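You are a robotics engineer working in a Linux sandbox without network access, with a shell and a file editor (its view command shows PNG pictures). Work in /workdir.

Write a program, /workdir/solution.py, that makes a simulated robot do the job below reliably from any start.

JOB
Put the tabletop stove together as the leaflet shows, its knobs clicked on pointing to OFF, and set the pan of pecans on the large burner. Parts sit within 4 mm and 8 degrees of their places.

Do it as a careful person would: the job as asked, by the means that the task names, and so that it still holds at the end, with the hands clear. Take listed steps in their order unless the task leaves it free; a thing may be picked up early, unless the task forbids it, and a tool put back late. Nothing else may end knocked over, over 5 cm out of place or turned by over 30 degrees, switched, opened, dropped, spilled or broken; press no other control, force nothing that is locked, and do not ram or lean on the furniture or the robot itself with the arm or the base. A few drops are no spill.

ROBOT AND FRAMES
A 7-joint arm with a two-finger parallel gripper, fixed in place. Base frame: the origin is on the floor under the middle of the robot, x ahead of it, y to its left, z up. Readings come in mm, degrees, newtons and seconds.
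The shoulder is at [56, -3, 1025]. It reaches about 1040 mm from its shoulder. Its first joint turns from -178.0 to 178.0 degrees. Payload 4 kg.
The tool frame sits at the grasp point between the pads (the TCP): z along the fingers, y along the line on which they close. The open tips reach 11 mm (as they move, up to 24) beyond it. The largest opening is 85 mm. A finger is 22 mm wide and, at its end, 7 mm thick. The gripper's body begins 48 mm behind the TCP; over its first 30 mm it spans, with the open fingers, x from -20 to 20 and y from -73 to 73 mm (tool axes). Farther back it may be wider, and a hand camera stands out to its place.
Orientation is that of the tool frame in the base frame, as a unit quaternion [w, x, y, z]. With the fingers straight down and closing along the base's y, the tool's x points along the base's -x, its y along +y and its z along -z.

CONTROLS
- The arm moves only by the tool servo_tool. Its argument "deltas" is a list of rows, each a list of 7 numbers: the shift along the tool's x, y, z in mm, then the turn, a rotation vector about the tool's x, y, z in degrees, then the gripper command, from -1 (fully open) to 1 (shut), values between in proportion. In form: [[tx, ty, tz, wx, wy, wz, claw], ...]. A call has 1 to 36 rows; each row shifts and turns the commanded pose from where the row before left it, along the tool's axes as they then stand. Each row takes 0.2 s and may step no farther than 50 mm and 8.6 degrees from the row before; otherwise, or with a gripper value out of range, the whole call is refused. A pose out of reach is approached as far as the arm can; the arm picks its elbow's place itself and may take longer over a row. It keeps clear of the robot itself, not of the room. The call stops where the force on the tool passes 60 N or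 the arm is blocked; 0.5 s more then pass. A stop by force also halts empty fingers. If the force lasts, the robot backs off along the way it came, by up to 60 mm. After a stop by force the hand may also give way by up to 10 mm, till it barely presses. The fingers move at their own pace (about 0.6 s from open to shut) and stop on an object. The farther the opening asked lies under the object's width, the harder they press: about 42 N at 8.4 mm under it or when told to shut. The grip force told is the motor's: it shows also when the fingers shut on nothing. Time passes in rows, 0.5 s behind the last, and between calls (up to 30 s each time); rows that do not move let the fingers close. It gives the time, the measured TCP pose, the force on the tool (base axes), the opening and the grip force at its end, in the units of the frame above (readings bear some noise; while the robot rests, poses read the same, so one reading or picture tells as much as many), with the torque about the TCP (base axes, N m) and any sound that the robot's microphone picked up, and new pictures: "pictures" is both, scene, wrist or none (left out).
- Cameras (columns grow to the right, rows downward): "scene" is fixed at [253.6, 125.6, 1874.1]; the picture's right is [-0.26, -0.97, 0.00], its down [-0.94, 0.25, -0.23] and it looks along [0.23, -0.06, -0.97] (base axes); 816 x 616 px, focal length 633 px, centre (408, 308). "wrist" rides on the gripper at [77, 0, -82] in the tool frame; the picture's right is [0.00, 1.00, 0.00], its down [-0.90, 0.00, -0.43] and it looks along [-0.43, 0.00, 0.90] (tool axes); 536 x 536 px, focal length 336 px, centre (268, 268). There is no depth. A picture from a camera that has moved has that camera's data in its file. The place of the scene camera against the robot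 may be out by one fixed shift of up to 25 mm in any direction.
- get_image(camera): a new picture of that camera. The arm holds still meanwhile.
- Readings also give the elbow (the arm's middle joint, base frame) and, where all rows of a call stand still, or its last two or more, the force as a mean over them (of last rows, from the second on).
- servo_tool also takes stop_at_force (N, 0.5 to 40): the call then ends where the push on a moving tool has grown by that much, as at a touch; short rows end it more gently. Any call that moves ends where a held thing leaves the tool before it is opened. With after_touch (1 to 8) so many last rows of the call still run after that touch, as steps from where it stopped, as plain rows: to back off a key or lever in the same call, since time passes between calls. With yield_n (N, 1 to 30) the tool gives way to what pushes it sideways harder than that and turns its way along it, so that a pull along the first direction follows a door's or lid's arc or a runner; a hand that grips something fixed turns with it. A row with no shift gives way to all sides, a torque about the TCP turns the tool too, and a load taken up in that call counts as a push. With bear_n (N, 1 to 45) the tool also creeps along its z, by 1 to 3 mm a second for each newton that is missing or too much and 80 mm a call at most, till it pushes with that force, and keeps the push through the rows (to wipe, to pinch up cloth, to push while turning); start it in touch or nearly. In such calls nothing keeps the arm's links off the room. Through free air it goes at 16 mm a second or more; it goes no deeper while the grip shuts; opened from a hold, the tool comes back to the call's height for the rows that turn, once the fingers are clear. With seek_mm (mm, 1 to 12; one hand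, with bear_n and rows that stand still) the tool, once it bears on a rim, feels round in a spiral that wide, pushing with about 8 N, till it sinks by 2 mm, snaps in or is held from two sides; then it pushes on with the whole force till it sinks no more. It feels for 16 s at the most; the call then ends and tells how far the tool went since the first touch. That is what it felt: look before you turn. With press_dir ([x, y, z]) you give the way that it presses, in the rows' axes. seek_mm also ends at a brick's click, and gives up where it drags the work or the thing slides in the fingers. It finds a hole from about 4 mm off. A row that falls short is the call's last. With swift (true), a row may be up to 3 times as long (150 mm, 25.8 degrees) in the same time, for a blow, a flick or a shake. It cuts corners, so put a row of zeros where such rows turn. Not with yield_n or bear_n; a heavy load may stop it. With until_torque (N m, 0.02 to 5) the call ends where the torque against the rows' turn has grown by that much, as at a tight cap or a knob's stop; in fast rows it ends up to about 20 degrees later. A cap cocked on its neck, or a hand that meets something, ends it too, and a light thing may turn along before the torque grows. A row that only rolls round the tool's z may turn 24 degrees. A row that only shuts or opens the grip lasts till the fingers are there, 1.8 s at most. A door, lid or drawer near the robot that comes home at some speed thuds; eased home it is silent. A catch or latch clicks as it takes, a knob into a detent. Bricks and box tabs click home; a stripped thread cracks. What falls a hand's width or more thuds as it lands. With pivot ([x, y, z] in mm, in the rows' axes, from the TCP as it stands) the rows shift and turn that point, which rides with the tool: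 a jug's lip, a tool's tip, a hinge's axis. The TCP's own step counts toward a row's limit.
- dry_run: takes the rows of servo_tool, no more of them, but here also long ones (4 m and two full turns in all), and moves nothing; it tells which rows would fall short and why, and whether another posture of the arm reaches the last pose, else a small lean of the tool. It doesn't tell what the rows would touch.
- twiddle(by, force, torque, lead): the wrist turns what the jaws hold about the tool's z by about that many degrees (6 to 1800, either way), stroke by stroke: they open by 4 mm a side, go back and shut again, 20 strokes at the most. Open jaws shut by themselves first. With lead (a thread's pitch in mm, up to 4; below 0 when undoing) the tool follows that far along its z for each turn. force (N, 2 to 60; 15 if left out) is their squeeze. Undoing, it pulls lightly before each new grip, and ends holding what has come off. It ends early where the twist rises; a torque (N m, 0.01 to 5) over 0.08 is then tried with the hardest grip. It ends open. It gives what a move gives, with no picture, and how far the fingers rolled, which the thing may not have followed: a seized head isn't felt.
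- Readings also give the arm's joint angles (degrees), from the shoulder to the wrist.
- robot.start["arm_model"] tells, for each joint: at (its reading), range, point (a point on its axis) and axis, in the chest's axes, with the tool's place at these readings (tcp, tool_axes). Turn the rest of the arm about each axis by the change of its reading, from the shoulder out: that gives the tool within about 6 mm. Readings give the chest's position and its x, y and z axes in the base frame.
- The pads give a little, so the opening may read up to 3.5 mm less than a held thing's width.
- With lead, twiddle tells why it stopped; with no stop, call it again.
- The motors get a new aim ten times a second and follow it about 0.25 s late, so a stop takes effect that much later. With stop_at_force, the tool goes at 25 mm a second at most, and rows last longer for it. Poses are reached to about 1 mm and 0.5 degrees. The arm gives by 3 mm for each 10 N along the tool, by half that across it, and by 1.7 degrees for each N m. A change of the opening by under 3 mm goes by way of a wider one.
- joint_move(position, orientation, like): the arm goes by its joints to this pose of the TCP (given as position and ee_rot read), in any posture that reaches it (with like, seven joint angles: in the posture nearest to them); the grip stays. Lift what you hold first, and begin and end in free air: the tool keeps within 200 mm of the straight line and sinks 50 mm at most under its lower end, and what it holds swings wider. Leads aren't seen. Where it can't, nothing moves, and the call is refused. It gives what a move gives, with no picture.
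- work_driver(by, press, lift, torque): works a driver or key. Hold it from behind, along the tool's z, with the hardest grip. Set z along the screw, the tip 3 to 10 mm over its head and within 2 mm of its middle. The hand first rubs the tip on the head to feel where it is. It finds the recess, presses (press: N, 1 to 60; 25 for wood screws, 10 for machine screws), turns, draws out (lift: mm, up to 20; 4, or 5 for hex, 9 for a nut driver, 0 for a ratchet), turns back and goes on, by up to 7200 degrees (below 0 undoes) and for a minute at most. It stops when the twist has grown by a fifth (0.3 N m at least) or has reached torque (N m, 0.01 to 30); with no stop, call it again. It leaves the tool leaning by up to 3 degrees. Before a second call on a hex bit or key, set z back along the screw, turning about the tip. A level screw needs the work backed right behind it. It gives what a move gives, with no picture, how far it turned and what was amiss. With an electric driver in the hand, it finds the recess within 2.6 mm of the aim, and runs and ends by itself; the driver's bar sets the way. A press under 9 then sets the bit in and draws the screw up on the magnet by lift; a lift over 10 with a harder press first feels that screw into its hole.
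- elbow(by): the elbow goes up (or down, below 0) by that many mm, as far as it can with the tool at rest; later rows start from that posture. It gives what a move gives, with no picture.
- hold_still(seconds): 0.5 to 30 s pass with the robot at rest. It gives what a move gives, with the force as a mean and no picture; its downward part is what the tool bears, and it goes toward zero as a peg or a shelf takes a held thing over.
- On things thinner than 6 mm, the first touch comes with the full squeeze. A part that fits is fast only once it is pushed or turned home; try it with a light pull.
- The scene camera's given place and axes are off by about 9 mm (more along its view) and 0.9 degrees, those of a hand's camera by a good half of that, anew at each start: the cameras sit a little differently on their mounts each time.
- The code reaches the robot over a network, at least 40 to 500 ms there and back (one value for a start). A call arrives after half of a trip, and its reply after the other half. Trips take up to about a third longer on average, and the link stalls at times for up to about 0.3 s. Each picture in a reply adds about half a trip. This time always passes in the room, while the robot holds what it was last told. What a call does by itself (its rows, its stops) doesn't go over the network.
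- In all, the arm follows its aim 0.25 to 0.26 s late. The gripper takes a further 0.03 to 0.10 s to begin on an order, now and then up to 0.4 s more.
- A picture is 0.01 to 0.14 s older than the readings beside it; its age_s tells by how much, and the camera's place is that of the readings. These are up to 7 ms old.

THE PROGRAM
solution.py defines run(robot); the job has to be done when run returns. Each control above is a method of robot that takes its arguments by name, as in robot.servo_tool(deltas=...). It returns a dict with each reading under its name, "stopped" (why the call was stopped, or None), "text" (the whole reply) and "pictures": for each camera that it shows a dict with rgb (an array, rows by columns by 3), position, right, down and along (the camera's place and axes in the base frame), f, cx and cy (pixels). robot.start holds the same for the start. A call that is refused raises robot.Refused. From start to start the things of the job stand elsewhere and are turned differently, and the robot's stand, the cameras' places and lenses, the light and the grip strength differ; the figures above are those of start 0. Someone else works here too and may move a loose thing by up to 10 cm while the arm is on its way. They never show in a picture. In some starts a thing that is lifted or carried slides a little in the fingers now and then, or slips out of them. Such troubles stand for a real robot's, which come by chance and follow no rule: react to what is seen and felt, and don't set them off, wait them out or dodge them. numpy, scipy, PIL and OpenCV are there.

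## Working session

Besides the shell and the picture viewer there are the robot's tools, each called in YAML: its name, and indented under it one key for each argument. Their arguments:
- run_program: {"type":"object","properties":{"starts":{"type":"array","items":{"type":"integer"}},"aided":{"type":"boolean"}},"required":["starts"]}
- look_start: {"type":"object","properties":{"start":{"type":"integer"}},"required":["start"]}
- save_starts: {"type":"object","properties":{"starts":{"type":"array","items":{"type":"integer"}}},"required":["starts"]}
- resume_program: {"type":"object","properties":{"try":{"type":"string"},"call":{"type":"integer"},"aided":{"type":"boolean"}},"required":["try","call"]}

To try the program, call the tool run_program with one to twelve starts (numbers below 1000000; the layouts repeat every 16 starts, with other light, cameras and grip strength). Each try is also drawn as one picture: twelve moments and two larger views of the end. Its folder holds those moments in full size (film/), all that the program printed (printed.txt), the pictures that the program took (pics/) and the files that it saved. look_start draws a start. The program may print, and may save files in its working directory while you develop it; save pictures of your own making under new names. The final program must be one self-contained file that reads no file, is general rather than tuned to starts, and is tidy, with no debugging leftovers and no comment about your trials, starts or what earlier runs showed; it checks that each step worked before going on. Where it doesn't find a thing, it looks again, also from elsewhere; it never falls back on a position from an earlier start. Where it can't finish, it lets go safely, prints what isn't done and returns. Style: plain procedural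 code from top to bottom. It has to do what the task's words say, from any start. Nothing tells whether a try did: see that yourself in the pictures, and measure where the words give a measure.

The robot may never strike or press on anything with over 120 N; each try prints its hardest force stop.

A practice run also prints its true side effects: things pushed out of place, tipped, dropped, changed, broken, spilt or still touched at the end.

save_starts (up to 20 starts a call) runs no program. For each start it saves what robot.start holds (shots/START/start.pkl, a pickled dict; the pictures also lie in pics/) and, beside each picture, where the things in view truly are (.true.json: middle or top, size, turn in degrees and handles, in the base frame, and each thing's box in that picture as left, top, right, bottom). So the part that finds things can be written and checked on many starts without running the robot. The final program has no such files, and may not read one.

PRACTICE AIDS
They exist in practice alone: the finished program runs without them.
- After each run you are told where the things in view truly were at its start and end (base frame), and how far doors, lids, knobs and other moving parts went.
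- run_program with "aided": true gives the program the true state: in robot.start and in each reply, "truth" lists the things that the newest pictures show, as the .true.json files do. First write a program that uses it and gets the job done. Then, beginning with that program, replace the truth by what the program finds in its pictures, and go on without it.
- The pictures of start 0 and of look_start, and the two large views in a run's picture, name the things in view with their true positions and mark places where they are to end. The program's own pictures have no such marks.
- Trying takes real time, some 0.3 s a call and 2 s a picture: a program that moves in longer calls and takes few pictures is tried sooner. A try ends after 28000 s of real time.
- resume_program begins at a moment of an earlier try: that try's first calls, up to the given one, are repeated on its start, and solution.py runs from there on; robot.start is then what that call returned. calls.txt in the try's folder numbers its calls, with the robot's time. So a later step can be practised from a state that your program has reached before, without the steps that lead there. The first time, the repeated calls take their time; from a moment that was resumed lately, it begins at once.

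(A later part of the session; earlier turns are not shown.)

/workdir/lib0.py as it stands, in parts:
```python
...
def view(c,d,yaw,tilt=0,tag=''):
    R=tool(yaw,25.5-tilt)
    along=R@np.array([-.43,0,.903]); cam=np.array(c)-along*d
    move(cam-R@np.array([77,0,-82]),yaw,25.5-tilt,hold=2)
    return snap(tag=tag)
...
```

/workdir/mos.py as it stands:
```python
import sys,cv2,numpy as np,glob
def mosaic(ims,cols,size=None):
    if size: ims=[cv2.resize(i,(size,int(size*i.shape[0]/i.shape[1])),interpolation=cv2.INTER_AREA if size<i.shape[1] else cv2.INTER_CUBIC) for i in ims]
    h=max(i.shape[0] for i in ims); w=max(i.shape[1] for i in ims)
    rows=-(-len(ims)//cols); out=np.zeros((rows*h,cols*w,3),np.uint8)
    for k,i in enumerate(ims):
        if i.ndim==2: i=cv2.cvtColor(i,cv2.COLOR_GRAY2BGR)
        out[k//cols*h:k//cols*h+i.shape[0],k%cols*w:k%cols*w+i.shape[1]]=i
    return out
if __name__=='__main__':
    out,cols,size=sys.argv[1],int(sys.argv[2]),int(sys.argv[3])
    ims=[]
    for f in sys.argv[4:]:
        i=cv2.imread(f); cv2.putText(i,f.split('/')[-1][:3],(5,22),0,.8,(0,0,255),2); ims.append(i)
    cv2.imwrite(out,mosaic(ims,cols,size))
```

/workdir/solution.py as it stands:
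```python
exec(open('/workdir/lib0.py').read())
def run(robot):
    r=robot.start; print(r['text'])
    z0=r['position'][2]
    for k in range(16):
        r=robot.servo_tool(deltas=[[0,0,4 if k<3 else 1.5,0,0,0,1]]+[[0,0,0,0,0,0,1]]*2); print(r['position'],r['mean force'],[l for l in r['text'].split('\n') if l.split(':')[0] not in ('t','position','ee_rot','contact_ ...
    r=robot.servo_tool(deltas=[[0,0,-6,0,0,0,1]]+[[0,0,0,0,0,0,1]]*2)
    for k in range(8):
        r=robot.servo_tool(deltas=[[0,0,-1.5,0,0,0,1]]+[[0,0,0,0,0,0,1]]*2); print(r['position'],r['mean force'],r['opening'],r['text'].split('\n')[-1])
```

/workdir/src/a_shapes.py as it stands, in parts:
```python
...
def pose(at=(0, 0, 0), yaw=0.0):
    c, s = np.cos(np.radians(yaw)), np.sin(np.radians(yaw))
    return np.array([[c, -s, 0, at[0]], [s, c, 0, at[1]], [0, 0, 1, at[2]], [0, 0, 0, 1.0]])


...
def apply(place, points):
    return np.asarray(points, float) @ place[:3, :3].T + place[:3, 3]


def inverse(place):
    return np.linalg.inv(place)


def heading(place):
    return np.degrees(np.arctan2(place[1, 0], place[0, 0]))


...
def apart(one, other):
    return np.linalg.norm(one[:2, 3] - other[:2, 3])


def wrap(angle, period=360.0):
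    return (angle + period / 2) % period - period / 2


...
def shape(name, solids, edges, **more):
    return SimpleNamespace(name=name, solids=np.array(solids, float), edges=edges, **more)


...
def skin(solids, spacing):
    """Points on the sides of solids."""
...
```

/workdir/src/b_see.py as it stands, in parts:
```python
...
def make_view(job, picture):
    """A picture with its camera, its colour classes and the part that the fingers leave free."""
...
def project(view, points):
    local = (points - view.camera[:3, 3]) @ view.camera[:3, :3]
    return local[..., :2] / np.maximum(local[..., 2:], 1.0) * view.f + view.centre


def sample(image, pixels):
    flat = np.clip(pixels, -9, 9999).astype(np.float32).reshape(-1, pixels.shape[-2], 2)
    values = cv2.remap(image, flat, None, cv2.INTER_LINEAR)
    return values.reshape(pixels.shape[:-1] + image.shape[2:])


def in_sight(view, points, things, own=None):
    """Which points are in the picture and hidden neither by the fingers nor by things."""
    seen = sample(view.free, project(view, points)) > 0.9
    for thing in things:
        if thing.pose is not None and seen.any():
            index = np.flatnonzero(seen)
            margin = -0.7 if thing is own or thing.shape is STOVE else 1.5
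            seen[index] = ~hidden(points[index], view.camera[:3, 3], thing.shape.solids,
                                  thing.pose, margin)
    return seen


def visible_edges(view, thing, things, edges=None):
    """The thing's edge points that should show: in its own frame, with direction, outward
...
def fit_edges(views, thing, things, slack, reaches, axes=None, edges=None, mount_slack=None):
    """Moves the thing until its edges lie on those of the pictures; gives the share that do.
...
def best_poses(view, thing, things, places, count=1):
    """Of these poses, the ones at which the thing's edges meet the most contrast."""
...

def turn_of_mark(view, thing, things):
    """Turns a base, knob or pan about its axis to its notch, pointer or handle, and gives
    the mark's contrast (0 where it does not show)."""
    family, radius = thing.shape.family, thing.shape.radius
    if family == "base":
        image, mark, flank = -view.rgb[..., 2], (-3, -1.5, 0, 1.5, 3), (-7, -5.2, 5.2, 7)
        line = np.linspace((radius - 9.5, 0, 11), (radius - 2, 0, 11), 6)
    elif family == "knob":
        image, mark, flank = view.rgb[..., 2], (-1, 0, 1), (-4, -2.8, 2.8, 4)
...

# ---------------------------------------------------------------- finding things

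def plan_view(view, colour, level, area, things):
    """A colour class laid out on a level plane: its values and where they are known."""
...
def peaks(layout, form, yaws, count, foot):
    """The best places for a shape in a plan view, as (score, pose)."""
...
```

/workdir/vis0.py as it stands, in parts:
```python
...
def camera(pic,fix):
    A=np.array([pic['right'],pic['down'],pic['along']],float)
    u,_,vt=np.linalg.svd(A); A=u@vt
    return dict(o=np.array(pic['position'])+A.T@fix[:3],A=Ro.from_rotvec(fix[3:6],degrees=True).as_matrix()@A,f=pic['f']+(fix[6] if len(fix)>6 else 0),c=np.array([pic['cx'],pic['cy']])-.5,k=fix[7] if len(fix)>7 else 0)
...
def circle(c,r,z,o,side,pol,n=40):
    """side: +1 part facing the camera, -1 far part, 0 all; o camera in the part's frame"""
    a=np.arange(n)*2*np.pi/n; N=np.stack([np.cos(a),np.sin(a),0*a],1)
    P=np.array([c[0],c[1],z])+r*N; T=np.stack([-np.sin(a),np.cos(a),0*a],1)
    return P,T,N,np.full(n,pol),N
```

View /workdir/start0/pics/000_scene.png

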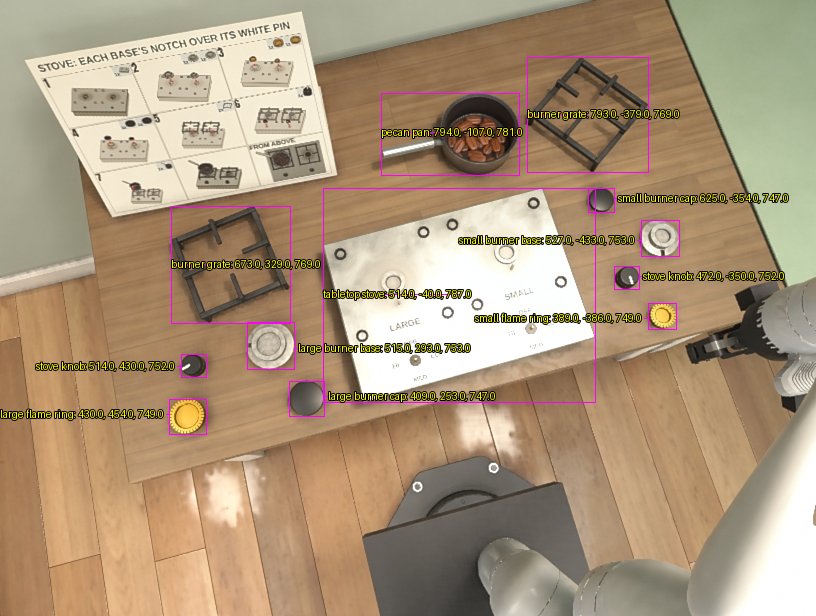

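View /workdir/runs/006_start5/film.png

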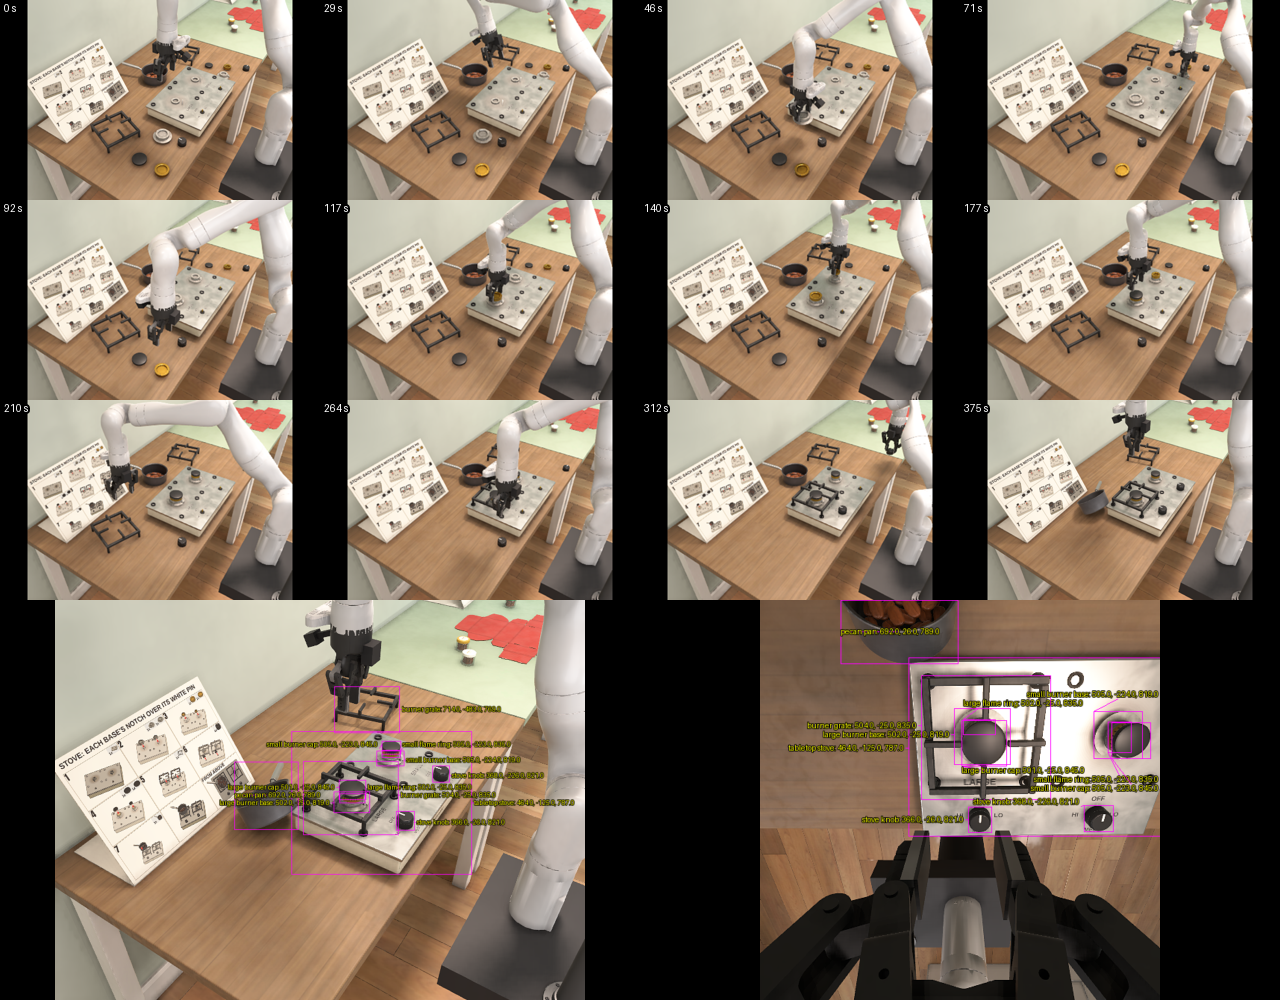

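```bash
cd /workdir && cat runs/006_start5/solution.py; cat shots/0/pics/000_scene.true.json | head -60; python3 -c "
import pickle
d=pickle.load(open('shots/0/start.pkl','rb'))
for k,v in d.items():
    if k!='pictures': print(k, str(v)[:1500])
"
```

```text
exec(open('/workdir/lib0.py').read())
def tip(w): return np.interp(w,[0,17,30,42,55,68,85],[24,24.2,23.5,22.2,19.9,16.4,11])
def cl(w): return 1-2*w/85
def U(a): return np.array([np.cos(np.radians(a)),np.sin(np.radians(a)),0])
def run(robot):
    init(robot)
    r=robot.joint_move(position=[480,-40,1100],orientation=[0,1,0,0],like=[0,15,0,80,0,85,0])
    S.update(last=r,yaw=0)
    TT=robot.start['truth']
    T={t['name']:t for t in TT}
    G=[t for t in TT if 'grate' in t['name']]
    K=[t for t in TT if 'knob' in t['name']]
    st=T['tabletop stove']; c=np.array(st['centre']); c[2]=806; th=st['yaw']+90
    view(c,300,0,10,'stove')
    view(c,280,130,35,'stove')
    view(c,280,-130,35,'stove')
    view(c,280,0,45,'stove')
    W=lambda u,v:c+u*U(th)+v*U(th+90)
    def carry(name,p,yaw,w,zt,q,yaw2,zq,force=8,op=14):
        print('=====',name)
        p=np.array([p[0],p[1],740+zt+tip(w)]); q=np.array([q[0],q[1],zq+zt+tip(w)])
        move([*S['last']['position'][:2],950]); move([p[0],p[1],950],yaw,grip=cl(min(85,w+op)))
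        move(p+[0,0,30],yaw); move(p,yaw,step=5); move(p,yaw,grip=1,hold=4)
        move(p+[0,0,20],yaw,step=8); h=robot.hold_still(seconds=1); print('weight',h['mean force'],h['wrist_torque'],h['opening']); snap(tag=name+' lift')
        move([p[0],p[1],q[2]+45],yaw); move(q+[0,0,45],yaw2); move(q+[0,0,28],yaw2); snap(tag=name+' hover'); move(q+[0,0,20],yaw2)
        r=move(q-[0,0,10],yaw2,step=2,stop_at_force=force); print('SEAT',name,np.array(r['position'])-q,r['contact_force'],r.get('sound'),r['text'].split('\n')[-1])
        if 'knob' in name:
            for k in range(6):
                r=robot.servo_tool(deltas=[[0,0,1,0,0,0,1]]*2+[[0,0,0,0,0,0,1]]*2); S['last']=r; print('PUSH',np.array(r['position'])-q,r['contact_force'],[l for l in r['text'].split('\n') if 'sound' in l or 'click' in l],r.keys() if k==0 else '')
                if r['contact_force'][2]>35: break
        snap(tag=name+' seat')
        move(r['position'],yaw2,grip=cl(min(85,w+op)),hold=3); move(q+[0,0,50],yaw2); snap(tag=name+' done')
    wr=lambda a:(a+180)%360-180
    for kind,w,zt,zq in [('burner base',58,13,807),('flame ring',58,7,827),('burner cap',60,5.5,839)]:
        for size,v,dw in [('large',100,0),('small',-100,14)]:
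            t=T[size+' '+kind]; y=0; y2=0
            if 'base' in kind: y=wr(t['yaw']+90); y2=th
            carry(size+' '+kind,t['centre'],y,w-dw,zt,W(40,v),y2,zq)
    for g,v in zip(G,(100,-100)):
        y=(g['yaw']+45)%90-45; sg=np.sign(v)
        carry('grate',np.array(g['centre'])+54.5*sg*U(y-90),y,49,33,W(40,v-54.5*sg),th,806,op=18)
    for k,v in zip(K,(100,-100)):
        y=wr(k['yaw']+90); y2=th
        if abs(y)>110: y=wr(y+150); y2=th+150
        carry('knob',k['centre'],y,38,7,W(-97,v),y2,809,force=5)
    t=T['pecan pan']; b=np.array(t['centre'])-57.5*U(t['yaw'])
    carry('pan',b+68*U(180),90,4,32,W(40,100)+68*U(180),90,864,force=10,op=30)
    move([*S['last']['position'][:2],1050])
    view(c,300,0,10,'end')
    view([c[0]+345,c[1]+210,790],170,0,-20,'leaf')
    move([500,0,1100],0)
    dump()
{"time_s": 0.0, "things": [{"name": "tabletop stove", "centre": [514.0, -40.0, 787.0], "size": [400.0, 280.0, 94.0], "yaw": -89.0, "tilt": 0, "foot_top_z": [740.0, 834.0], "box": [323, 188, 595, 402]}, {"name": "large burner base", "centre": [515.0, 293.0, 753.0], "size": [81.0, 82.0, 26.0], "yaw": 166.0, "tilt": 0, "foot_top_z": [740.0, 766.0], "box": [247, 322, 294, 369]}, {"name": "large flame ring", "centre": [430.0, 454.0, 749.0], "size": [58.0, 58.0, 18.0], "yaw": -32.0, "tilt": 0, "foot_top_z": [740.0, 758.0], "box": [169, 399, 206, 434]}, {"name": "large burner cap", "centre": [409.0, 253.0, 747.0], "size": [60.0, 60.0, 15.0], "yaw": -94.0, "tilt": 0, "foot_top_z": [740.0, 755.0], "box": [289, 381, 324, 416]}, {"name": "burner grate", "centre": [673.0, 329.0, 769.0], "size": [158.0, 158.0, 58.0], "yaw": 9.0, "tilt": 0, "foot_top_z": [740.0, 798.0], "box": [171, 206, 290, 323]}, {"name": "small burner base", "centre": [527.0, -433.0, 753.0], "size": [67.0, 68.0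, 26.0], "yaw": -100.0, "tilt": 0, "foot_top_z": [740.0, 766.0], "box": [641, 220, 679, 256]}, {"name": "small flame ring", "centre": [389.0, -386.0, 749.0], "size": [44.0, 44.0, 18.0], "yaw": 99.0, "tilt": 0, "foot_top_z": [740.0, 758.0], "box": [648, 303, 676, 329]}, {"name": "small burner cap", "centre": [625.0, -354.0, 747.0], "size": [46.0, 46.0, 15.0], "yaw": -83.0, "tilt": 0, "foot_top_z": [740.0, 755.0], "box": [588, 188, 614, 212]}, {"name": "burner grate", "centre": [793.0, -379.0, 769.0], "size": [158.0, 158.0, 58.0], "yaw": -55.0, "tilt": 0, "foot_top_z": [740.0, 798.0], "box": [527, 57, 648, 172]}, {"name": "pecan pan", "centre": [794.0, -107.0, 781.0], "size": [257.0, 142.0, 82.0], "yaw": 93.0, "tilt": 0, "foot_top_z": [740.0, 822.0], "handles": [[789.0, -35.0, 805.0]], "box": [381, 93, 519, 175]}, {"name": "stove knob", "centre": [514.0, 430.0, 752.0], "size": [38.0, 38.0, 24.0], "yaw": 18.0, "tilt": 0, "foot_top_z": [740.0, 764.0], "box": [181, 354, 206, 377]}, {"name": "stove knob", "centre": [472.0, -350.0, 752.0], "size": [38.0, 38.0, 24.0], "yaw": 89.0, "tilt": 0, "foot_top_z": [740.0, 764.0], "box": [614, 266, 639, 289]}]}stopped None
text t: 0.0
position: [298.5, -332.5, 1023.8]
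ee_rot: [0.0, 0.0, 1.0, 0.0]
contact_force: [0.6, 0.3, 0.1]
wrist_torque: [-0.03, 0.03, -0.01]
opening: 85.1
grasp_force: 0.1
joint angles: [-54.2, 15.2, 0.3, 92.9, -0.1, 71.9, -125.5]
elbow: [120.4, -94.1, 1430.8]
chest position: [0.0, 0.1, 1024.8]
chest axes: [[1.0, -0.0004, 0.0], [0.0004, 1.0, 0.0], [0.0, 0.0, 1.0]]
t 0.0
position [298.5, -332.5, 1023.8]
ee_rot [0.0, 0.0, 1.0, 0.0]
contact_force [0.6, 0.3, 0.1]
wrist_torque [-0.03, 0.03, -0.01]
opening 85.1
grasp_force 0.1
joint angles [-54.2, 15.2, 0.3, 92.9, -0.1, 71.9, -125.5]
elbow [120.4, -94.1, 1430.8]
chest position [0.0, 0.1, 1024.8]
chest axes [[1.0, -0.0004, 0.0], [0.0004, 1.0, 0.0], [0.0, 0.0, 1.0]]
arm_model {'at': [-54.21, 15.19, 0.34, 92.93, -0.1, 71.87, -125.45], 'range': [[-175.0, 175.0], [-126.0, 126.0], [-175.0, 175.0], [2.0, 145.0], [-175.0, 175.0], [-117.0, 117.0], [-175.0, 175.0]], 'point': [[60.0, 0.0, -128.4], [55.6, -3.1, 0.0], [82.7, -51.6, 203.0], [120.1, -92.6, 406.1], [240.2, -250.3, 341.2], [298.7, -332.2, 308.3], [298.8, -332.1, 140.8]], 'axis': [[0.0, 0.0, 1.0], [0.8112, 0.5848, 0.0], [-0.1532, 0.2125, -0.9651], [0.8145, 0.5802, -0.0015], [-0.551, 0.7744, 0.311], [0.8148, 0.5798, 0.0001], [-0.0002, 0.0001, 1.0]], 'slides': [False, False, False, False, False, False, False], 'tcp': [298.9, -332.1, -1.2], 'tool_axes': [[-1.0, 0.0003, -0.0002], [0.0003, 1.0, -0.0001], [0.0002, -0.0001, -1.0]]}
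```

```bash
cd /workdir && python3 - <<'E'
import pickle,json,numpy as np
from scipy.spatial.transform import Rotation as R
np.set_printoptions(precision=1,suppress=True,linewidth=200)
for s in range(16):
    d=pickle.load(open(f'shots/{s}/start.pkl','rb')); p=d['pictures']['wrist']; q=d['ee_rot']
    M=R.from_quat([q[1],q[2],q[3],q[0]]).as_matrix()
    T=json.load(open(f'shots/{s}/pics/000_scene.true.json'))['things']
    st=[t for t in T if 'tabletop' in t['name']][0]
    small=[t for t in T if any(k in t['name'] for k in('base','ring','cap','knob'))]
    r=[np.hypot(t['centre'][0]-60,t['centre'][1]) for t in small]
    print(s,M.T@(np.array(p['position'])-d['position']),M.T@np.array(p['along'])*100,round(p['f']),p['rgb'].shape,d['position'],d['chest position'],st['centre'],st['yaw'],len(T),np.array([min(r),max(r)]))
L=pickle.load(open('runs/006_start5/log.pkl','rb'))
print([(i,l['tag']) for i,l in enumerate(L)])
print(L[0]['truth'])
E
cat runs/006_start5/printed.txt | head -60
```

```text
0 [ 76.3  -0.3 -81.3] [-43.   -0.2  90.3] 336 (536, 536, 3) [298.5, -332.5, 1023.8] [0.0, 0.1, 1024.8] [514.0, -40.0, 787.0] -89.0 12 [431.1 666.7]
1 [ 76.8  -0.6 -81.5] [-43.   -0.1  90.3] 336 (536, 536, 3) [435.6, 146.5, 1109.0] [0.1, 0.0, 1024.8] [513.0, -67.0, 787.0] -89.0 12 [431.7 651.7]
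2 [ 76.1   0.  -81.7] [-43.1  -0.1  90.2] 336 (536, 536, 3) [338.4, 290.6, 1087.4] [0.0, -0.1, 1024.8] [422.0, 22.0, 787.0] 83.0 12 [353.7 645.7]
3 [ 77.1   0.6 -81.9] [-43.    0.1  90.3] 336 (536, 536, 3) [419.4, -274.5, 1092.2] [0.1, 0.1, 1025.0] [516.0, -132.0, 787.0] -90.0 12 [404.6 663.1]
4 [ 76.6  -0.7 -81.6] [-43.    0.1  90.3] 336 (536, 536, 3) [439.0, 137.1, 1104.6] [0.0, 0.2, 1024.8] [427.0, -123.0, 787.0] -86.0 12 [271.7 705.7]
5 [ 76.3  -0.7 -81.8] [-43.1  -0.   90.2] 336 (536, 536, 3) [497.8, 69.5, 1021.1] [-0.2, 0.1, 1024.9] [464.0, -125.0, 787.0] -89.0 13 [342.6 672.5]
6 [ 77.1   0.3 -81.5] [-42.9  -0.   90.4] 336 (536, 536, 3) [414.5, 198.8, 1068.4] [-0.0, -0.1, 1024.9] [486.0, -115.0, 787.0] -90.0 12 [333.8 693.2]
7 [ 77.6   1.1 -81.6] [-43.1  -0.1  90.2] 336 (536, 536, 3) [459.4, -22.2, 1043.2] [-0.0, -0.3, 1024.9] [469.0, -36.0, 787.0] -92.0 12 [374.  586.9]
8 [ 76.5  -0.2 -81.7] [-43.1   0.2  90.2] 336 (536, 536, 3) [446.8, 309.2, 1050.6] [0.2, 0.0, 1024.9] [430.0, 75.0, 787.0] -90.0 13 [315.  632.4]
9 [ 76.4  -0.7 -81.6] [-42.9  -0.1  90.3] 336 (536, 536, 3) [434.4, 102.2, 1055.1] [-0.0, -0.1, 1024.6] [427.0, -82.0, 787.0] -87.0 12 [340.7 626.7]
10 [ 76.5   0.5 -81.6] [-43.    0.   90.3] 336 (536, 536, 3) [372.0, -348.4, 1009.2] [0.1, -0.0, 1024.9] [439.0, -18.0, 787.0] -89.0 12 [344.4 628.9]
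11 [ 76.8   0.7 -81.6] [-43.    0.2  90.3] 336 (536, 536, 3) [437.3, -0.7, 1064.8] [0.0, -0.1, 1024.8] [425.0, -17.0, 787.0] -89.0 12 [364.6 610.6]
12 [ 77.8  -0.2 -81.5] [-43.1   0.   90.2] 336 (536, 536, 3) [459.7, 15.2, 1083.3] [0.0, 0.0, 1024.9] [416.0, -65.0, 787.0] -90.0 11 [284.6 614.5]
13 [ 77.2   0.1 -81.6] [-42.9  -0.   90.3] 336 (536, 536, 3) [394.5, 235.9, 1114.3] [-0.1, 0.0, 1024.8] [580.0, -25.0, 787.0] -90.0 12 [478.5 648.8]
14 [ 76.1   0.2 -81.7] [-42.9   0.   90.4] 336 (536, 536, 3) [432.7, 156.0, 1074.0] [-0.0, -0.0, 1024.8] [480.0, 25.0, 787.0] -90.0 12 [483.8 668.4]
15 [ 76.9   0.7 -81.7] [-43.    0.2  90.3] 336 (536, 536, 3) [455.3, 60.4, 1079.2] [0.1, 0.0, 1024.8] [425.0, -68.0, 787.0] -91.0 12 [306.4 666.3]
[(0, 'stove'), (1, 'stove'), (2, 'stove'), (3, 'stove'), (4, 'large burner base lift'), (5, 'large burner base hover'), (6, 'large burner base seat'), (7, 'large burner base done'), (8, 'small burner base lift'), (9, 'small burner base hover'), (10, 'small burner base seat'), (11, 'small burner base done'), (12, 'large flame ring lift'), (13, 'large flame ring hover'), (14, 'large flame ring seat'), (15, 'large flame ring done'), (16, 'small flame ring lift'), (17, 'small flame ring hover'), (18, 'small flame ring seat'), (19, 'small flame ring done'), (20, 'large burner cap lift'), (21, 'large burner cap hover'), (22, 'large burner cap seat'), (23, 'large burner cap done'), (24, 'small burner cap lift'), (25, 'small burner cap hover'), (26, 'small burner cap seat'), (27, 'small burner cap done'), (28, 'grate lift'), (29, 'grate hover'), (30, 'grate seat'), (31, 'grate done'), (32, 'grate lift'), (33, 'grate hover'), (34, 'grate seat'), (35, 'grate done'), (36, 'knob lift'), (37, 'knob hover'), (38, 'knob seat'), (39, 'knob done'), (40, 'knob lift'),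 (41, 'knob hover'), (42, 'knob seat'), (43, 'knob done'), (44, 'pan lift'), (45, 'pan hover'), (46, 'pan seat'), (47, 'pan done'), (48, 'end'), (49, 'leaf')]
[{'name': 'tabletop stove', 'centre': [464.0, -125.0, 787.0], 'size': [400.0, 280.0, 94.0], 'yaw': -89.0, 'tilt': 0, 'foot_top_z': [740.0, 834.0]}, {'name': 'large burner base', 'centre': [464.0, 145.0, 753.0], 'size': [81.0, 82.0, 26.0], 'yaw': 81.0, 'tilt': 0, 'foot_top_z': [740.0, 766.0]}, {'name': 'large flame ring', 'centre': [371.0, 295.0, 749.0], 'size': [58.0, 58.0, 18.0], 'yaw': 178.0, 'tilt': 0, 'foot_top_z': [740.0, 758.0]}, {'name': 'large burner cap', 'centre': [475.0, 298.0, 747.0], 'size': [60.0, 60.0, 15.0], 'yaw': -41.0, 'tilt': 0, 'foot_top_z': [740.0, 755.0]}, {'name': 'burner grate', 'centre': [647.0, 240.0, 769.0], 'size': [158.0, 158.0, 58.0], 'yaw': 69.0, 'tilt': 0, 'foot_top_z': [740.0, 798.0]}, {'name': 'small burner base', 'centre': [424.0, -418.0, 753.0], 'size': [67.0, 68.0, 26.0], 'yaw': -82.0, 'tilt': 0, 'foot_top_z': [740.0, 766.0]}, {'name': 'small flame ring', 'centre': [439.0, -511.0, 749.0], 'size': [44.0, 44.0, 18.0], 'yaw': 43.0, 'tilt': 0, 'foot_top_z': [740.0, 758.0]}, {'name': 'small burner cap', 'centre': [538.0, -473.0, 747.0], 'size': [46.0, 46.0, 15.0], 'yaw': -135.0, 'tilt': 0, 'foot_top_z': [740.0, 755.0]}, {'name': 'burner grate', 'centre': [714.0, -483.0, 769.0], 'size': [158.0, 158.0, 58.0], 'yaw': -79.0, 'tilt': 0, 'foot_top_z': [740.0, 798.0]}, {'name': 'pecan pan', 'centre': [787.0, -176.0, 781.0], 'size': [257.0, 142.0, 82.0], 'yaw': 17.0, 'tilt': 0, 'foot_top_z': [740.0, 822.0], 'handles': [[856.0, -154.0, 805.0]]}, {'name': 'stove knob', 'centre': [377.0, 130.0, 752.0], 'size': [38.0, 38.0, 24.0], 'yaw': -93.0, 'tilt': 0, 'foot_top_z': [740.0, 764.0]}, {'name':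 'stove knob', 'centre': [344.0, -560.0, 752.0], 'size': [38.0, 38.0, 24.0], 'yaw': 172.0, 'tilt': 0, 'foot_top_z': [740.0, 764.0]}]
move [ 463.63 -125.   1001.93] 0 err [-2.63  0.8  -1.03] [-0.03  0.24  0.23] F [0.3, 0.0, -0.1] op 84.9 None [-17.9, 8.1, 4.2, 108.8, -8.4, 48.8, 26.5]
move [418.36 -70.61 967.33] 130 err [ 2.84 -1.19  1.07] [ 0.21 -0.09 -0.03] F [-0.2, 0.0, -1.1] op 84.9 None [-20.3, 9.6, -16.8, 112.9, 12.5, 52.0, 126.7]
move [ 418.36 -179.39  967.33] -130 err [-1.16 -0.61 -1.43] [-0.14 -0.3  -0.34] F [0.3, -0.5, -0.3] op 84.9 None [-8.6, 17.9, 33.7, 104.3, -22.2, 62.8, -78.0]
move [ 561.94 -125.    952.55] 0 err [1.06 0.8  1.65] [-0.19 -0.08  0.26] F [0.5, -0.3, 0.5] op 84.9 None [-9.5, 47.6, 5.0, 53.8, 1.0, 97.7, 13.3]
===== large burner base
move [ 563.  -124.2  950. ] 0 err [ 0.3 -0.9  0.1] [ 0.   -0.11  0.23] F [0.0, 0.3, 0.1] op 84.9 None [-11.3, 32.8, 4.7, 79.5, -2.8, 68.0, 16.2]
move [464. 145. 950.] 171.0 err [-2.7  0.   0.6] [-0.14 -0.33 -0.51] F [0.6, 0.5, 0.0] op 71.9 None [-9.0, 27.1, -41.6, 97.6, 20.0, 62.6, 132.7]
move [464.   145.   802.09] 171.0 err [-0.2   1.7  -2.29] [0.25 0.21 0.29] F [0.2, 0.5, -0.5] op 71.9 None [-1.7, 41.0, -32.2, 107.4, 32.1, 41.2, 121.6]
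move [464.   145.   772.09] 171.0 err [ 0.6  -2.3   2.11] [-0.11  0.12 -0.05] F [1.0, 1.5, 1.2] op 72.5 None [-1.0, 43.6, -30.1, 108.6, 34.6, 37.3, 120.4]
move [464.   145.   772.09] 171.0 err [ 0.9  -1.5   1.41] [-0.11  0.12  0.06] F [0.1, -1.2, 2.5] op 58.0 None [-0.8, 43.7, -30.0, 108.5, 34.7, 37.1, 120.1]
move [464.   145.   792.09] 171.0 err [-0.2   2.1  -1.29] [-0.22  0.13  0.06] F [0.2, -0.1, -1.5] op 58.0 None [-1.6, 41.9, -31.8, 108.0, 33.1, 39.5, 121.1]
weight [0.2, -0.41, -0.67] [-0.01, 0.05, 0.01] 58.0
move [464.   145.   884.09] 171.0 err [-0.1   0.6   0.11] [ 0.1  -0.24  0.06] F [0.2, -0.2, -1.2] op 58.0 None [-5.8, 32.6, -37.8, 102.9, 24.7, 52.9, 128.0]
move [502.25 -24.32 884.09] 1.0 err [-0.05 -0.68  0.21] [-0.11 -0.    0.08] F [0.1, -0.1, -0.7] op 58.0 None [1.4, 28.4, 6.8, 101.4, -4.1, 50.4, 8.1]
move [502.25 -24.32 867.09] 1.0 err [-0.75 -0.78 -0.69] [-0.11 -0.   -0.03] F [-1.1, 0.3, -0.1] op 58.0 None [1.1, 30.0, 6.5, 102.8, -4.3, 47.4, 8.5]
move [502.25 -24.32 859.09] 1.0 err [-0.15  1.02  0.51] [-0.12  0.11 -0.15] F [0.3, -0.4, -0.2] op 58.0 None [1.4, 30.7, 6.4, 103.1, -4.4, 46.3, 8.3]
move [502.25 -24.32 829.09] 1.0 err [ 0.45  0.12 10.41] [ 0.35 -0.23 -0.15] F [-0.1, -1.0, 0.1] op 58.0 stopped in row 14: the force on the tool changed by as much as was asked; the commanded pose now lies on the row's line, as far along as the tool got [0.5, 32.9, 5.9, 103.9, -5.0, 43.6, 9.2]
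SEAT large burner base [0.45 0.12 0.41] [-0.1, -1.0, 0.1] None stopped in row 14: the force on the tool changed by as much as was asked; the commanded pose now lies on the row's line, as far along as the tool got
move [502.7 -24.2 839.5] 1.0 err [0.4 0.3 0. ] [-0.12  0.11  0.43] F [-0.4, 0.1, 0.0] op 72.4 None [1.2, 32.8, 6.3, 104.2, -4.8, 43.2, 8.2]
move [502.25 -24.32 889.09] 1.0 err [-0.95 -0.28  0.41] [-0.12  0.23 -0.15] F [0.3, -0.4, 0.3] op 72.4 None [1.3, 27.8, 6.6, 101.3, -3.9, 50.9, 8.0]
===== small burner base
move [501.3 -24.6 950. ] 1.0 err [ 0.  -0.4  0.6] [ 0.35 -0.23 -0.15] F [-0.1, 0.0, 0.1] op 72.4 None [1.1, 23.3, 6.8, 95.4, -3.4, 61.6, 7.8]
move [ 424. -418.  950.] 8.0 err [-1.5  1.9  0. ] [0.21 0.24 0.32] F [0.3, 0.4, -1.4] op 58.0 None [-43.8, 37.2, 10.0, 71.7, -6.7, 71.7, 61.7]
move [ 424.   -418.    804.85] 8.0 err [ 1.3  -3.2  -0.15] [-0.44 -0.26 -0.15] F [1.3, 0.8, 0.0] op 58.0 None [-44.2, 47.5, 8.5, 81.1, -7.4, 51.7, 62.7]
move [ 424.   -418.    774.85] 8.0 err [-0.7   0.6  -1.05] [ 0.35 -0.09 -0.26] F [0.1, -0.5, 0.6] op 58.0 None [-44.2, 50.1, 8.9, 82.6, -9.2, 48.3, 64.3]
move [ 424.   -418.    774.85] 8.0 err [-0.1   0.3   1.25] [-0.36  0.2   0.2 ] F [0.6, -0.5, -0.4] op 44.1 None [-44.0, 49.5, 9.0, 83.2, -9.3, 47.6, 63.9]
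move [ 424.   -418.    794.85] 8.0 err [ 0.4  -0.4  -0.35] [0.23 0.02 0.2 ] F [-0.3, -0.5, -0.6] op 44.1 None [-44.0, 48.3, 9.2, 81.8, -9.0, 50.8, 63.6]
weight [-0.22, -0.06, -0.67] [0.01, 0.02, -0.03] 44.1
move [ 424.   -418.    886.85] 8.0 err [-1.2   0.6   1.85] [-0.09 -0.35 -0.26] F [1.0, -1.0, -1.7] op 44.1 None [-43.4, 40.8, 10.0, 77.1, -6.9, 62.8, 62.5]
move [ 505.74 -224.29  886.85] 1.0 err [-0.94 -0.11 -1.75] [-0.23  0.23 -0.15] F [-0.4, -0.1, 0.0] op 44.1 None [-20.1, 34.4, 10.7, 90.3, -7.2, 55.7, 34.2]
move [ 505.74 -224.29  869.85] 1.0 err [ 1.46 -0.31 -1.35] [ 0.46 -0.11  0.31] F [-0.1, -0.1, -0.4] op 44.1 None [-20.5, 36.2, 10.3, 90.4, -7.9, 54.3, 34.2]
move [ 505.74 -224.29  861.85] 1.0 err [0.46 0.19 0.15] [-0.    0.23 -0.15] F [0.0, 0.1, -0.2] op 44.1 None [-20.4, 36.4, 10.2, 91.6, -7.7, 52.4, 34.6]
move [ 505.74 -224.29  831.85] 1.0 err [-0.64 -0.21 12.85] [-0.34 -0.23 -0.15] F [-0.2, 0.1, 0.6] op 44.1 stopped in row 13: the force on the tool changed by as much as was asked; the commanded pose now lies on the row's line, as far along as the tool got [-20.3, 37.9, 10.1, 92.5, -7.6, 50.2, 34.5]
SEAT small burner base [-0.64 -0.21  2.85] [-0.2, 0.1, 0.6] None stopped in row 13: the force on the tool changed by as much as was asked; the commanded pose now lies on the row's line, as far along as the tool got
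move [ 505.1 -224.5  844.7] 1.0 err [ 1.5 -0.5 -0.2] [-0.12  0.23  0.2 ] F [-0.1, 0.5, -0.5] op 57.9 None [-20.6, 38.0, 10.0, 92.5, -8.1, 50.0, 34.5]
move [ 505.74 -224.29  891.85] 1.0 err [-1.14  0.99  0.25] [ 0.   -0.23  0.2 ] F [0.4, -0.1, 0.2] op 57.9 None [-20.1, 34.1, 10.6, 89.4, -6.9, 57.3, 33.5]
===== large flame ring
move [ 504.6 -223.3  950. ] 1.0 err [ 1.5 -2.1 -1.5] [ 0.34  0.23 -0.26] F [-0.2, 0.8, 0.1] op 57.9 None [-20.5, 30.5, 10.6, 84.2, -6.2, 66.0, 33.5]
move [371. 295. 950.] 0 err [-0.3 -1.   1.7] [-0.23 -0.11 -0.23] F [-0.2, -1.0, -0.4] op 71.9 None [40.7, 21.8, -3.6, 97.8, 1.7, 60.7, -44.6]
move [371.   295.   796.09] 0 err [0.4  0.1  0.71] [-0.34 -0.11  0.23] F [0.3, -0.7, -0.1] op 71.9 None [41.6, 36.5, -2.5, 108.4, 2.8, 35.4, -46.2]
move [371.   295.   766.09] 0 err [ 1.1   2.   -2.19] [0.46 0.11 0.34] F [0.8, -0.9, -0.5] op 71.9 None [41.6, 40.4, -2.5, 109.8, 2.7, 29.5, -46.0]
move [371.   295.   766.09] 0 err [-0.4   0.4  -1.19] [-0.23  0.   -0.23] F [0.1, 0.2, -0.3] op 57.9 None [41.9, 40.3, -2.2, 109.6, 3.0, 30.3, -46.0]
move [371.   295.   786.09] 0 err [0.1  0.6  1.21] [-0.23  0.   -0.23] F [0.3, 0.0, -1.0] op 57.9 None [41.7, 37.6, -2.4, 108.9, 2.8, 33.8, -45.8]
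weight [0.0, -0.05, -1.26] [-0.01, -0.02, 0.02] 57.9
move [371.   295.   898.09] 0 err [ 2.6   0.9  -1.39] [ 0.46  0.   -0.23] F [0.4, 0.5, -1.1] op 57.9 None [40.5, 26.1, -3.4, 102.7, 1.6, 50.9, -44.4]
move [502.25 -24.32 898.09] 0 err [-5.55 -0.38 -2.49] [-0.34 -0.11  0.23] F [0.7, -0.4, -0.6] op 57.7 None [-2.1, 26.9, 1.6, 101.4, -0.5, 51.7, 3.6]
move [502.25 -24.32 881.09] 0 err [ 0.35 -2.48  1.11] [0.46 0.11 0.34] F [0.9, -0.3, -1.4] op 57.7 None [-3.1, 28.7, 1.2, 101.3, -1.3, 49.9, 4.7]
move [502.25 -24.32 873.09] 0 err [ 0.15  0.02 -0.49] [-0.23 -0.11 -0.34] F [0.4, -0.5, -0.7] op 57.7 None [-2.0, 29.6, 1.5, 102.0, -0.6, 48.5, 4.0]
move [502.25 -24.32 843.09] 0 err [ 1.25 -0.08  7.21] [0.   0.46 0.34] F [-0.5, 0.3, 0.3] op 57.7 stopped in row 15: the force on the tool changed by as much as was asked; the commanded pose now lies on the row's line, as far along as the tool got [-2.4, 31.6, 1.4, 103.6, -1.0, 44.4, 4.0]
SEAT large flame ring [ 1.25 -0.08 -2.79] [-0.5, 0.3, 0.3] None stopped in row 15: the force on the tool changed by as much as was asked; the commanded pose now lies on the row's line, as far along as the tool got
move [503.5 -24.4 850.3] 0 err [-1.1  0.6 -0.1] [ 0.23 -0.34 -0.23] F [-0.2, -0.3, 0.2] op 72.1 None [-2.6, 31.9, 1.1, 103.1, -1.0, 45.3, 4.5]
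move [502.25 -24.32 903.09] 0 err [ 0.15 -0.18  1.71] [-0.34 -0.11 -0.23] F [0.3, -0.1, 0.1] op 72.1 None [-2.1, 26.8, 1.5, 99.4, -0.5, 53.8, 4.0]
===== small flame ring
move [502.4 -24.5 950. ] 0 err [ 1.2  0.7 -1.5] [0.   0.34 0.34] F [-0.1, 0.8, 0.1] op 72.1 None [-2.2, 23.5, 1.5, 95.6, -0.7, 60.6, 3.6]
move [ 439. -511.  950.] 0 err [-4.7 -1.  -1.9] [ 0.34 -0.46 -0.34] F [0.2, 0.8, -0.3] op 58.5 None [-51.5, 50.4, 6.5, 46.0, -4.8, 84.3, 56.4]
move [ 439.   -511.    798.85] 0 err [ 4.4  -4.    0.15] [0.   0.23 0.23] F [0.6, 0.2, 0.3] op 58.5 None [-51.2, 58.3, 5.6, 57.6, -5.5, 64.2, 56.3]
move [ 439.   -511.    768.85] 0 err [0.4  4.1  0.15] [-0.34 -0.11  0.23] F [-0.4, -0.1, 0.5] op 58.5 None [-50.7, 59.3, 5.6, 61.5, -5.3, 59.2, 56.1]
move [ 439.   -511.    768.85] 0 err [-0.1  -0.4   2.15] [ 0.11  0.   -0.23] F [-0.4, 0.2, 3.2] op 43.9 None [-51.4, 59.8, 5.3, 59.9, -5.4, 60.6, 56.8]
move [ 439.   -511.    788.85] 0 err [-0.5   0.2  -1.15] [ 0.23  0.   -0.23] F [0.3, 0.0, -0.8] op 43.9 None [-51.4, 58.4, 5.3, 59.6, -5.2, 62.2, 56.8]
weight [0.17, -0.31, -0.63] [-0.01, 0.01, 0.0] 43.9
```

```bash
cd /workdir && python3 - <<'E'
s=open('src/b_see.py').read()
a=s.index('def sample('); b=s.index('def in_sight(')
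s=s[:a]+'''def sample(image, pixels):
    flat = np.clip(pixels, -9, 9999).astype(np.float32).reshape(-1, 2)
    values = cv2.remap(image, np.resize(flat, (len(flat) // 256 + 1, 256, 2)), None, cv2.INTER_LINEAR)
    values = values.reshape((-1,) + image.shape[2:])[:len(flat)]
    return values.reshape(pixels.shape[:-1] + image.shape[2:])


'''+s[b:]
a=s.index('def turn_of_mark('); b=s.index('# ---------------------------------------------------------------- finding things')
s=s[:a]+'''def turn_to_mark(view, thing, things):
    """Turns a base, knob or pan about its axis to its notch, pointer or handle, if that shows."""
    family, radius = thing.shape.family, thing.shape.radius
    if family == "base":
        image, mark, flank = -view.rgb[..., 2], (-3, -1.5, 0, 1.5, 3), (-7, -5.2, 5.2, 7)
        line = np.linspace((radius - 8, 0, 11), (radius - 2, 0, 11), 6)
    elif family == "knob":
        image, mark, flank = view.rgb[..., 2].copy(), (-1, 0, 1), (-4, -2.8, 2.8, 4)
        line = np.linspace((4, 0, 24), (14, 0, 24), 8)
    else:
        image, mark, flank = 100 * view.colours["pale"], (-5, 0, 5), (-16, -13, 13, 16)
        line = np.linspace((95, 0, 60), (180, 0, 72.5), 12)
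    strip = line[:, None] + np.outer(mark + flank, (0, 1, 0))
    points = np.array([apply(thing.pose @ pose(yaw=angle), strip) for angle in range(360)])
    covers = [other for other in things if other is not thing] + [thing] * (family == "base")
    seen = in_sight(view, points[:, :, len(mark) // 2].reshape(-1, 3), covers, thing).reshape(360, -1)
    enough = seen.sum(1) >= len(line) / 3
    weight = seen * enough[:, None] / np.maximum(seen.sum(1, keepdims=True), 1)
    values = (sample(image, project(view, points)) * weight[..., None]).sum(1)
    middle = values[:, :len(mark)].mean(1)
    sides = values[:, len(mark):].reshape(360, 2, 2).mean(2)
    best = np.argmax(middle - sides.max(1))
    near = best + np.arange(-12, 13)
    contrast = (middle - sides.mean(1))[near % 360]
    if middle[best] - sides[best].max() < 12 or not enough[near[4:-4] % 360].all():
        return False
    angle = np.average(near, weights=np.maximum(contrast - 0.5 * contrast[12], 0))
    thing.pose = thing.pose @ pose(yaw=angle)
    return True


'''+s[b:]
open('src/b_see.py','w').write(s)
E
cat > src/c_find.py <<'E'


def others(job, thing=None):
    """All things whose place is known, but for this one."""
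    return [other for other in [job.stove, job.leaflet] + job.parts
            if other is not thing and other.pose is not None]


def area_seen(view, level):
    """The stretch of a level plane that a picture covers, as far as it is near the camera."""
    eye = view.camera[:3, 3]
    corners = np.array([(u, v, 1) for u in (-1, 1) for v in (-1, 1)]) * (*view.centre / view.f, 1)
    rays = corners @ view.camera[:3, :3].T
    ground = rays[:, :2] * (eye[2] - level) / np.maximum(-rays[:, 2:], 0.05)
    ground = eye[:2] + np.clip(ground, -450, 450)
    return ground[:, 0].min(), ground[:, 0].max(), ground[:, 1].min(), ground[:, 1].max()


def stove_in(job, view, level):
    """The stove's pose if the picture shows it with its top near this level, or None."""
    layout = plan_view(view, "grey", level, area_seen(view, level), [])
    covers = [part for part in job.parts if part is job.held]
    slack = (20, 20, 1e-3 if job.calibrated else 30, 1e-3, 1e-3, 5)
    best, least = None, 0.3
    for _, place in peaks(layout, STOVE, np.arange(0, 180, 6.0), 2, level):
        for turn in (0, 180):
            stove = SimpleNamespace(shape=STOVE, pose=place @ pose(yaw=turn))
            fit_edges([view], stove, covers, slack, (16, 8), edges=STOVE.rim)
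            share = fit_edges([view], stove, covers, slack, (4, 3, 2))
            if share > least:
                best, least = stove.pose, share
    return best


def note_leaflet(job, view):
    """Keeps the best sighting of the leaflet, which stands about parallel to the stove."""
    layout = plan_view(view, "pale", job.table + 10, area_seen(view, job.table), [job.stove])
    yaws = wrap(heading(job.stove.pose), 180) + np.arange(-15, 16, 3.0)
    for score, place in peaks(layout, LEAFLET, yaws, 1, job.table):
        if score > job.leaflet.score and apart(place, job.stove.pose) > 300:
            job.leaflet.pose, job.leaflet.score = place, score


def measure(job, view, part, spread):
    """Fits a part that stands within about this distance of its pose; gives how well it fits."""
    things, form = others(job, part), part.shape
    turn = 5 if form is GRATE else 1e-3
    steps = np.linspace(-spread, spread, 9)
    shifts = [pose((x, y, 0)) @ part.pose for x in steps for y in steps]
    part.pose = best_poses(view, part, things, shifts)[0]
    share = fit_edges([view], part, things, (5, 5, 1e-3, 1e-3, 1e-3, turn), (3, 2, 1.5))
    if form is PAN and turn_to_mark(view, part, things):
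        share = fit_edges([view], part, things, (5, 5, 1e-3, 1e-3, 1e-3, 5), (2, 1.5))
    return share


def sightings(job, view, forms):
    """The parts of these shapes that a picture shows standing on the table, best first."""
    fixed = [thing for thing in others(job) if thing.shape in (STOVE, LEAFLET) or thing is job.held]
    area, found = area_seen(view, job.table), []
    for form in forms:
        layout = plan_view(view, form.colour, job.table + form.level, area, fixed)
        yaws = np.arange(0, 90, 6.0) if form is GRATE else [0]
        for score, place in peaks(layout, form, yaws, 5, job.table):
            seen = SimpleNamespace(shape=form, pose=place, score=score)
            twins = [part for part in job.parts if part.shape is form and not part.done]
            seen.share = measure(SimpleNamespace(stove=job.stove, leaflet=job.leaflet, parts=[
                part for part in job.parts if part not in twins]), view, seen, 4)
            found.append(seen)
    return sorted(found, key=lambda seen: -seen.share)
E
cat > build.sh <<'E'
#!/bin/bash
# usage: build.sh [dev]
cd /workdir
cat src/a_*.py src/b_*.py src/c_*.py $(ls src/d_*.py src/e_*.py 2>/dev/null) > w/prog.py
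E
chmod +x build.sh; ./build.sh
cat > tlib.py <<'E'
import sys,pickle,time,numpy as np,cv2
sys.path.insert(0,'/workdir/w')
from prog import *
from mos import mosaic
np.set_printoptions(precision=2,suppress=True,linewidth=200)
def newjob():
    job=SimpleNamespace(mount=np.eye(4),calibrated=False,wood_warmth=None,held=None,table=None,opening=85)
    job.stove=SimpleNamespace(shape=STOVE,pose=None); job.leaflet=SimpleNamespace(shape=LEAFLET,pose=None,score=0)
    job.parts=[SimpleNamespace(shape=f,side=s,pose=None,done=False) for f,s in STEPS]
    return job
def logview(job,l):
    q=l['ee_rot']; job.hand=pose(l['position']); job.hand[:3,:3]=Rotation.from_quat([q[1],q[2],q[3],q[0]]).as_matrix(); job.opening=l['opening']
    return make_view(job,l['pic'])
def draw(view,things,s=2,crop=None,extra=None):
    im=cv2.resize(np.clip(view.rgb,0,255).astype(np.uint8)[...,::-1],None,fx=s,fy=s,interpolation=cv2.INTER_CUBIC)
    allp=[]
    for t in things:
        if t.pose is None: continue
        if t.shape.edges is None: P=skin(t.shape.solids,10)
        else:
            P=visible_edges(view,t,[o for o in things if o.pose is not None])[0]
            if t.shape is STOVE: P=np.vstack([P,STOVE.rim[:,:3]])
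        if len(P)==0: continue
        uv=project(view,apply(t.pose,P)); 
        if crop is t: allp=uv
        for q in uv:
            if abs(q).max()<2000: cv2.circle(im,tuple(int(v) for v in((q+.5)*s-.5)*8),7,(0,0,255),-1,cv2.LINE_AA,3)
    if crop is not None and len(allp):
        lo=np.clip(allp.min(0)-20,0,535)*s; hi=np.clip(allp.max(0)+20,0,535)*s
        im=im[int(lo[1]):int(hi[1]),int(lo[0]):int(hi[0])]
    return im
E
cat > t7.py <<'E'
from tlib import *
ims=[]
for run,n in (('004_start7',8),('005_start9',6),('006_start5',4)):
    L=pickle.load(open(f'runs/{run}/log.pkl','rb')); job=newjob()
    t=time.time(); v=logview(job,L[0]); P=stove_in(job,v,800); print(run,time.time()-t,None if P is None else (P[:3,3],heading(P)),[ (x['centre'],x['yaw']+90) for x in L[0]['truth'] if 'tabletop' in x['name']])
    job.stove.pose=P; ims.append(draw(v,[job.stove],1))
    V=[v]
    for l in L[1:n]:
        V.append(logview(job,l))
        ms=(4,4,4,.5,.5,.5)
        fit_edges(V,job.stove,[],(10,10,10,1e-3,1e-3,2),(10,6),edges=np.vstack([STOVE.rim,STOVE.edges]),mount_slack=ms)
        sh=fit_edges(V,job.stove,[],(10,10,10,1e-3,1e-3,2),(4,2,1.5),mount_slack=ms)
        job.mount=inverse(v.given)@v.camera
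        print(round(sh,2),job.stove.pose[:3,3],heading(job.stove.pose).round(2),job.mount[:3,3],Rotation.from_matrix(job.mount[:3,:3]).as_rotvec(degrees=True))
    ims.append(draw(V[1],[job.stove],1))
cv2.imwrite('w/o.png',mosaic(ims,3,536))
E
python3 t7.py
```

```text
004_start7 7.919580459594727 (array([466.55, -40.13, 799.59]), np.float64(-2.4686334846236906)) [([469.0, -36.0, 787.0], -2.0)]
0.78 [469.45 -36.54 799.9 ] -2.13 [-2.94 -3.08 -0.49] [-0.04 -0.1  -0.39]
0.78 [468.88 -35.68 808.2 ] -2.17 [-3.62 -0.85 -8.63] [-0.   -0.1  -0.33]
0.76 [468.93 -35.66 806.51] -2.21 [-3.67 -1.41 -6.97] [-0.01 -0.1  -0.29]
0.75 [468.9  -35.61 806.9 ] -2.33 [-3.55 -1.44 -7.2 ] [-0.03 -0.12 -0.18]
0.71 [468.93 -35.59 806.63] -2.29 [-3.44 -1.56 -6.96] [-0.04 -0.13 -0.21]
0.71 [468.94 -35.62 806.44] -2.32 [-3.42 -1.94 -6.77] [-0.08 -0.14 -0.18]
0.7 [468.91 -35.66 806.37] -2.2 [-3.82 -2.05 -6.7 ] [-0.1  -0.08 -0.29]
005_start9 5.959734916687012 (array([422.3 , -83.18, 804.98]), np.float64(2.7815569137717686)) [([427.0, -82.0, 787.0], 3.0)]
0.81 [426.31 -82.32 806.93] 2.17 [ 1.93 -5.67 -2.36] [-0.38 -0.51  0.53]
0.79 [426.47 -82.46 805.94] 2.37 [ 1.66 -6.26 -1.45] [-0.43 -0.44  0.33]
0.75 [426.45 -82.4  806.14] 2.17 [ 2.17 -5.94 -1.54] [-0.38 -0.53  0.52]
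0.71 [426.46 -82.39 806.16] 2.2 [ 2.15 -5.8  -1.41] [-0.34 -0.53  0.49]
0.71 [426.48 -82.42 806.26] 2.39 [ 1.96 -5.83 -1.53] [-0.35 -0.49  0.3 ]
006_start5 5.185911417007446 (array([ 465.78, -127.28,  801.  ]), np.float64(0.40763883345961127)) [([464.0, -125.0, 787.0], 1.0)]
0.8 [ 465.66 -126.23  801.81] 0.47 [-0.25 -2.01 -0.65] [-0.41 -0.14 -0.11]
0.77 [ 464.65 -125.77  806.13] 0.42 [-0.76 -0.46 -4.73] [-0.44 -0.14 -0.04]
0.74 [ 464.7  -125.69  805.88] 0.31 [-0.27 -0.52 -4.56] [-0.44 -0.22  0.03]
```

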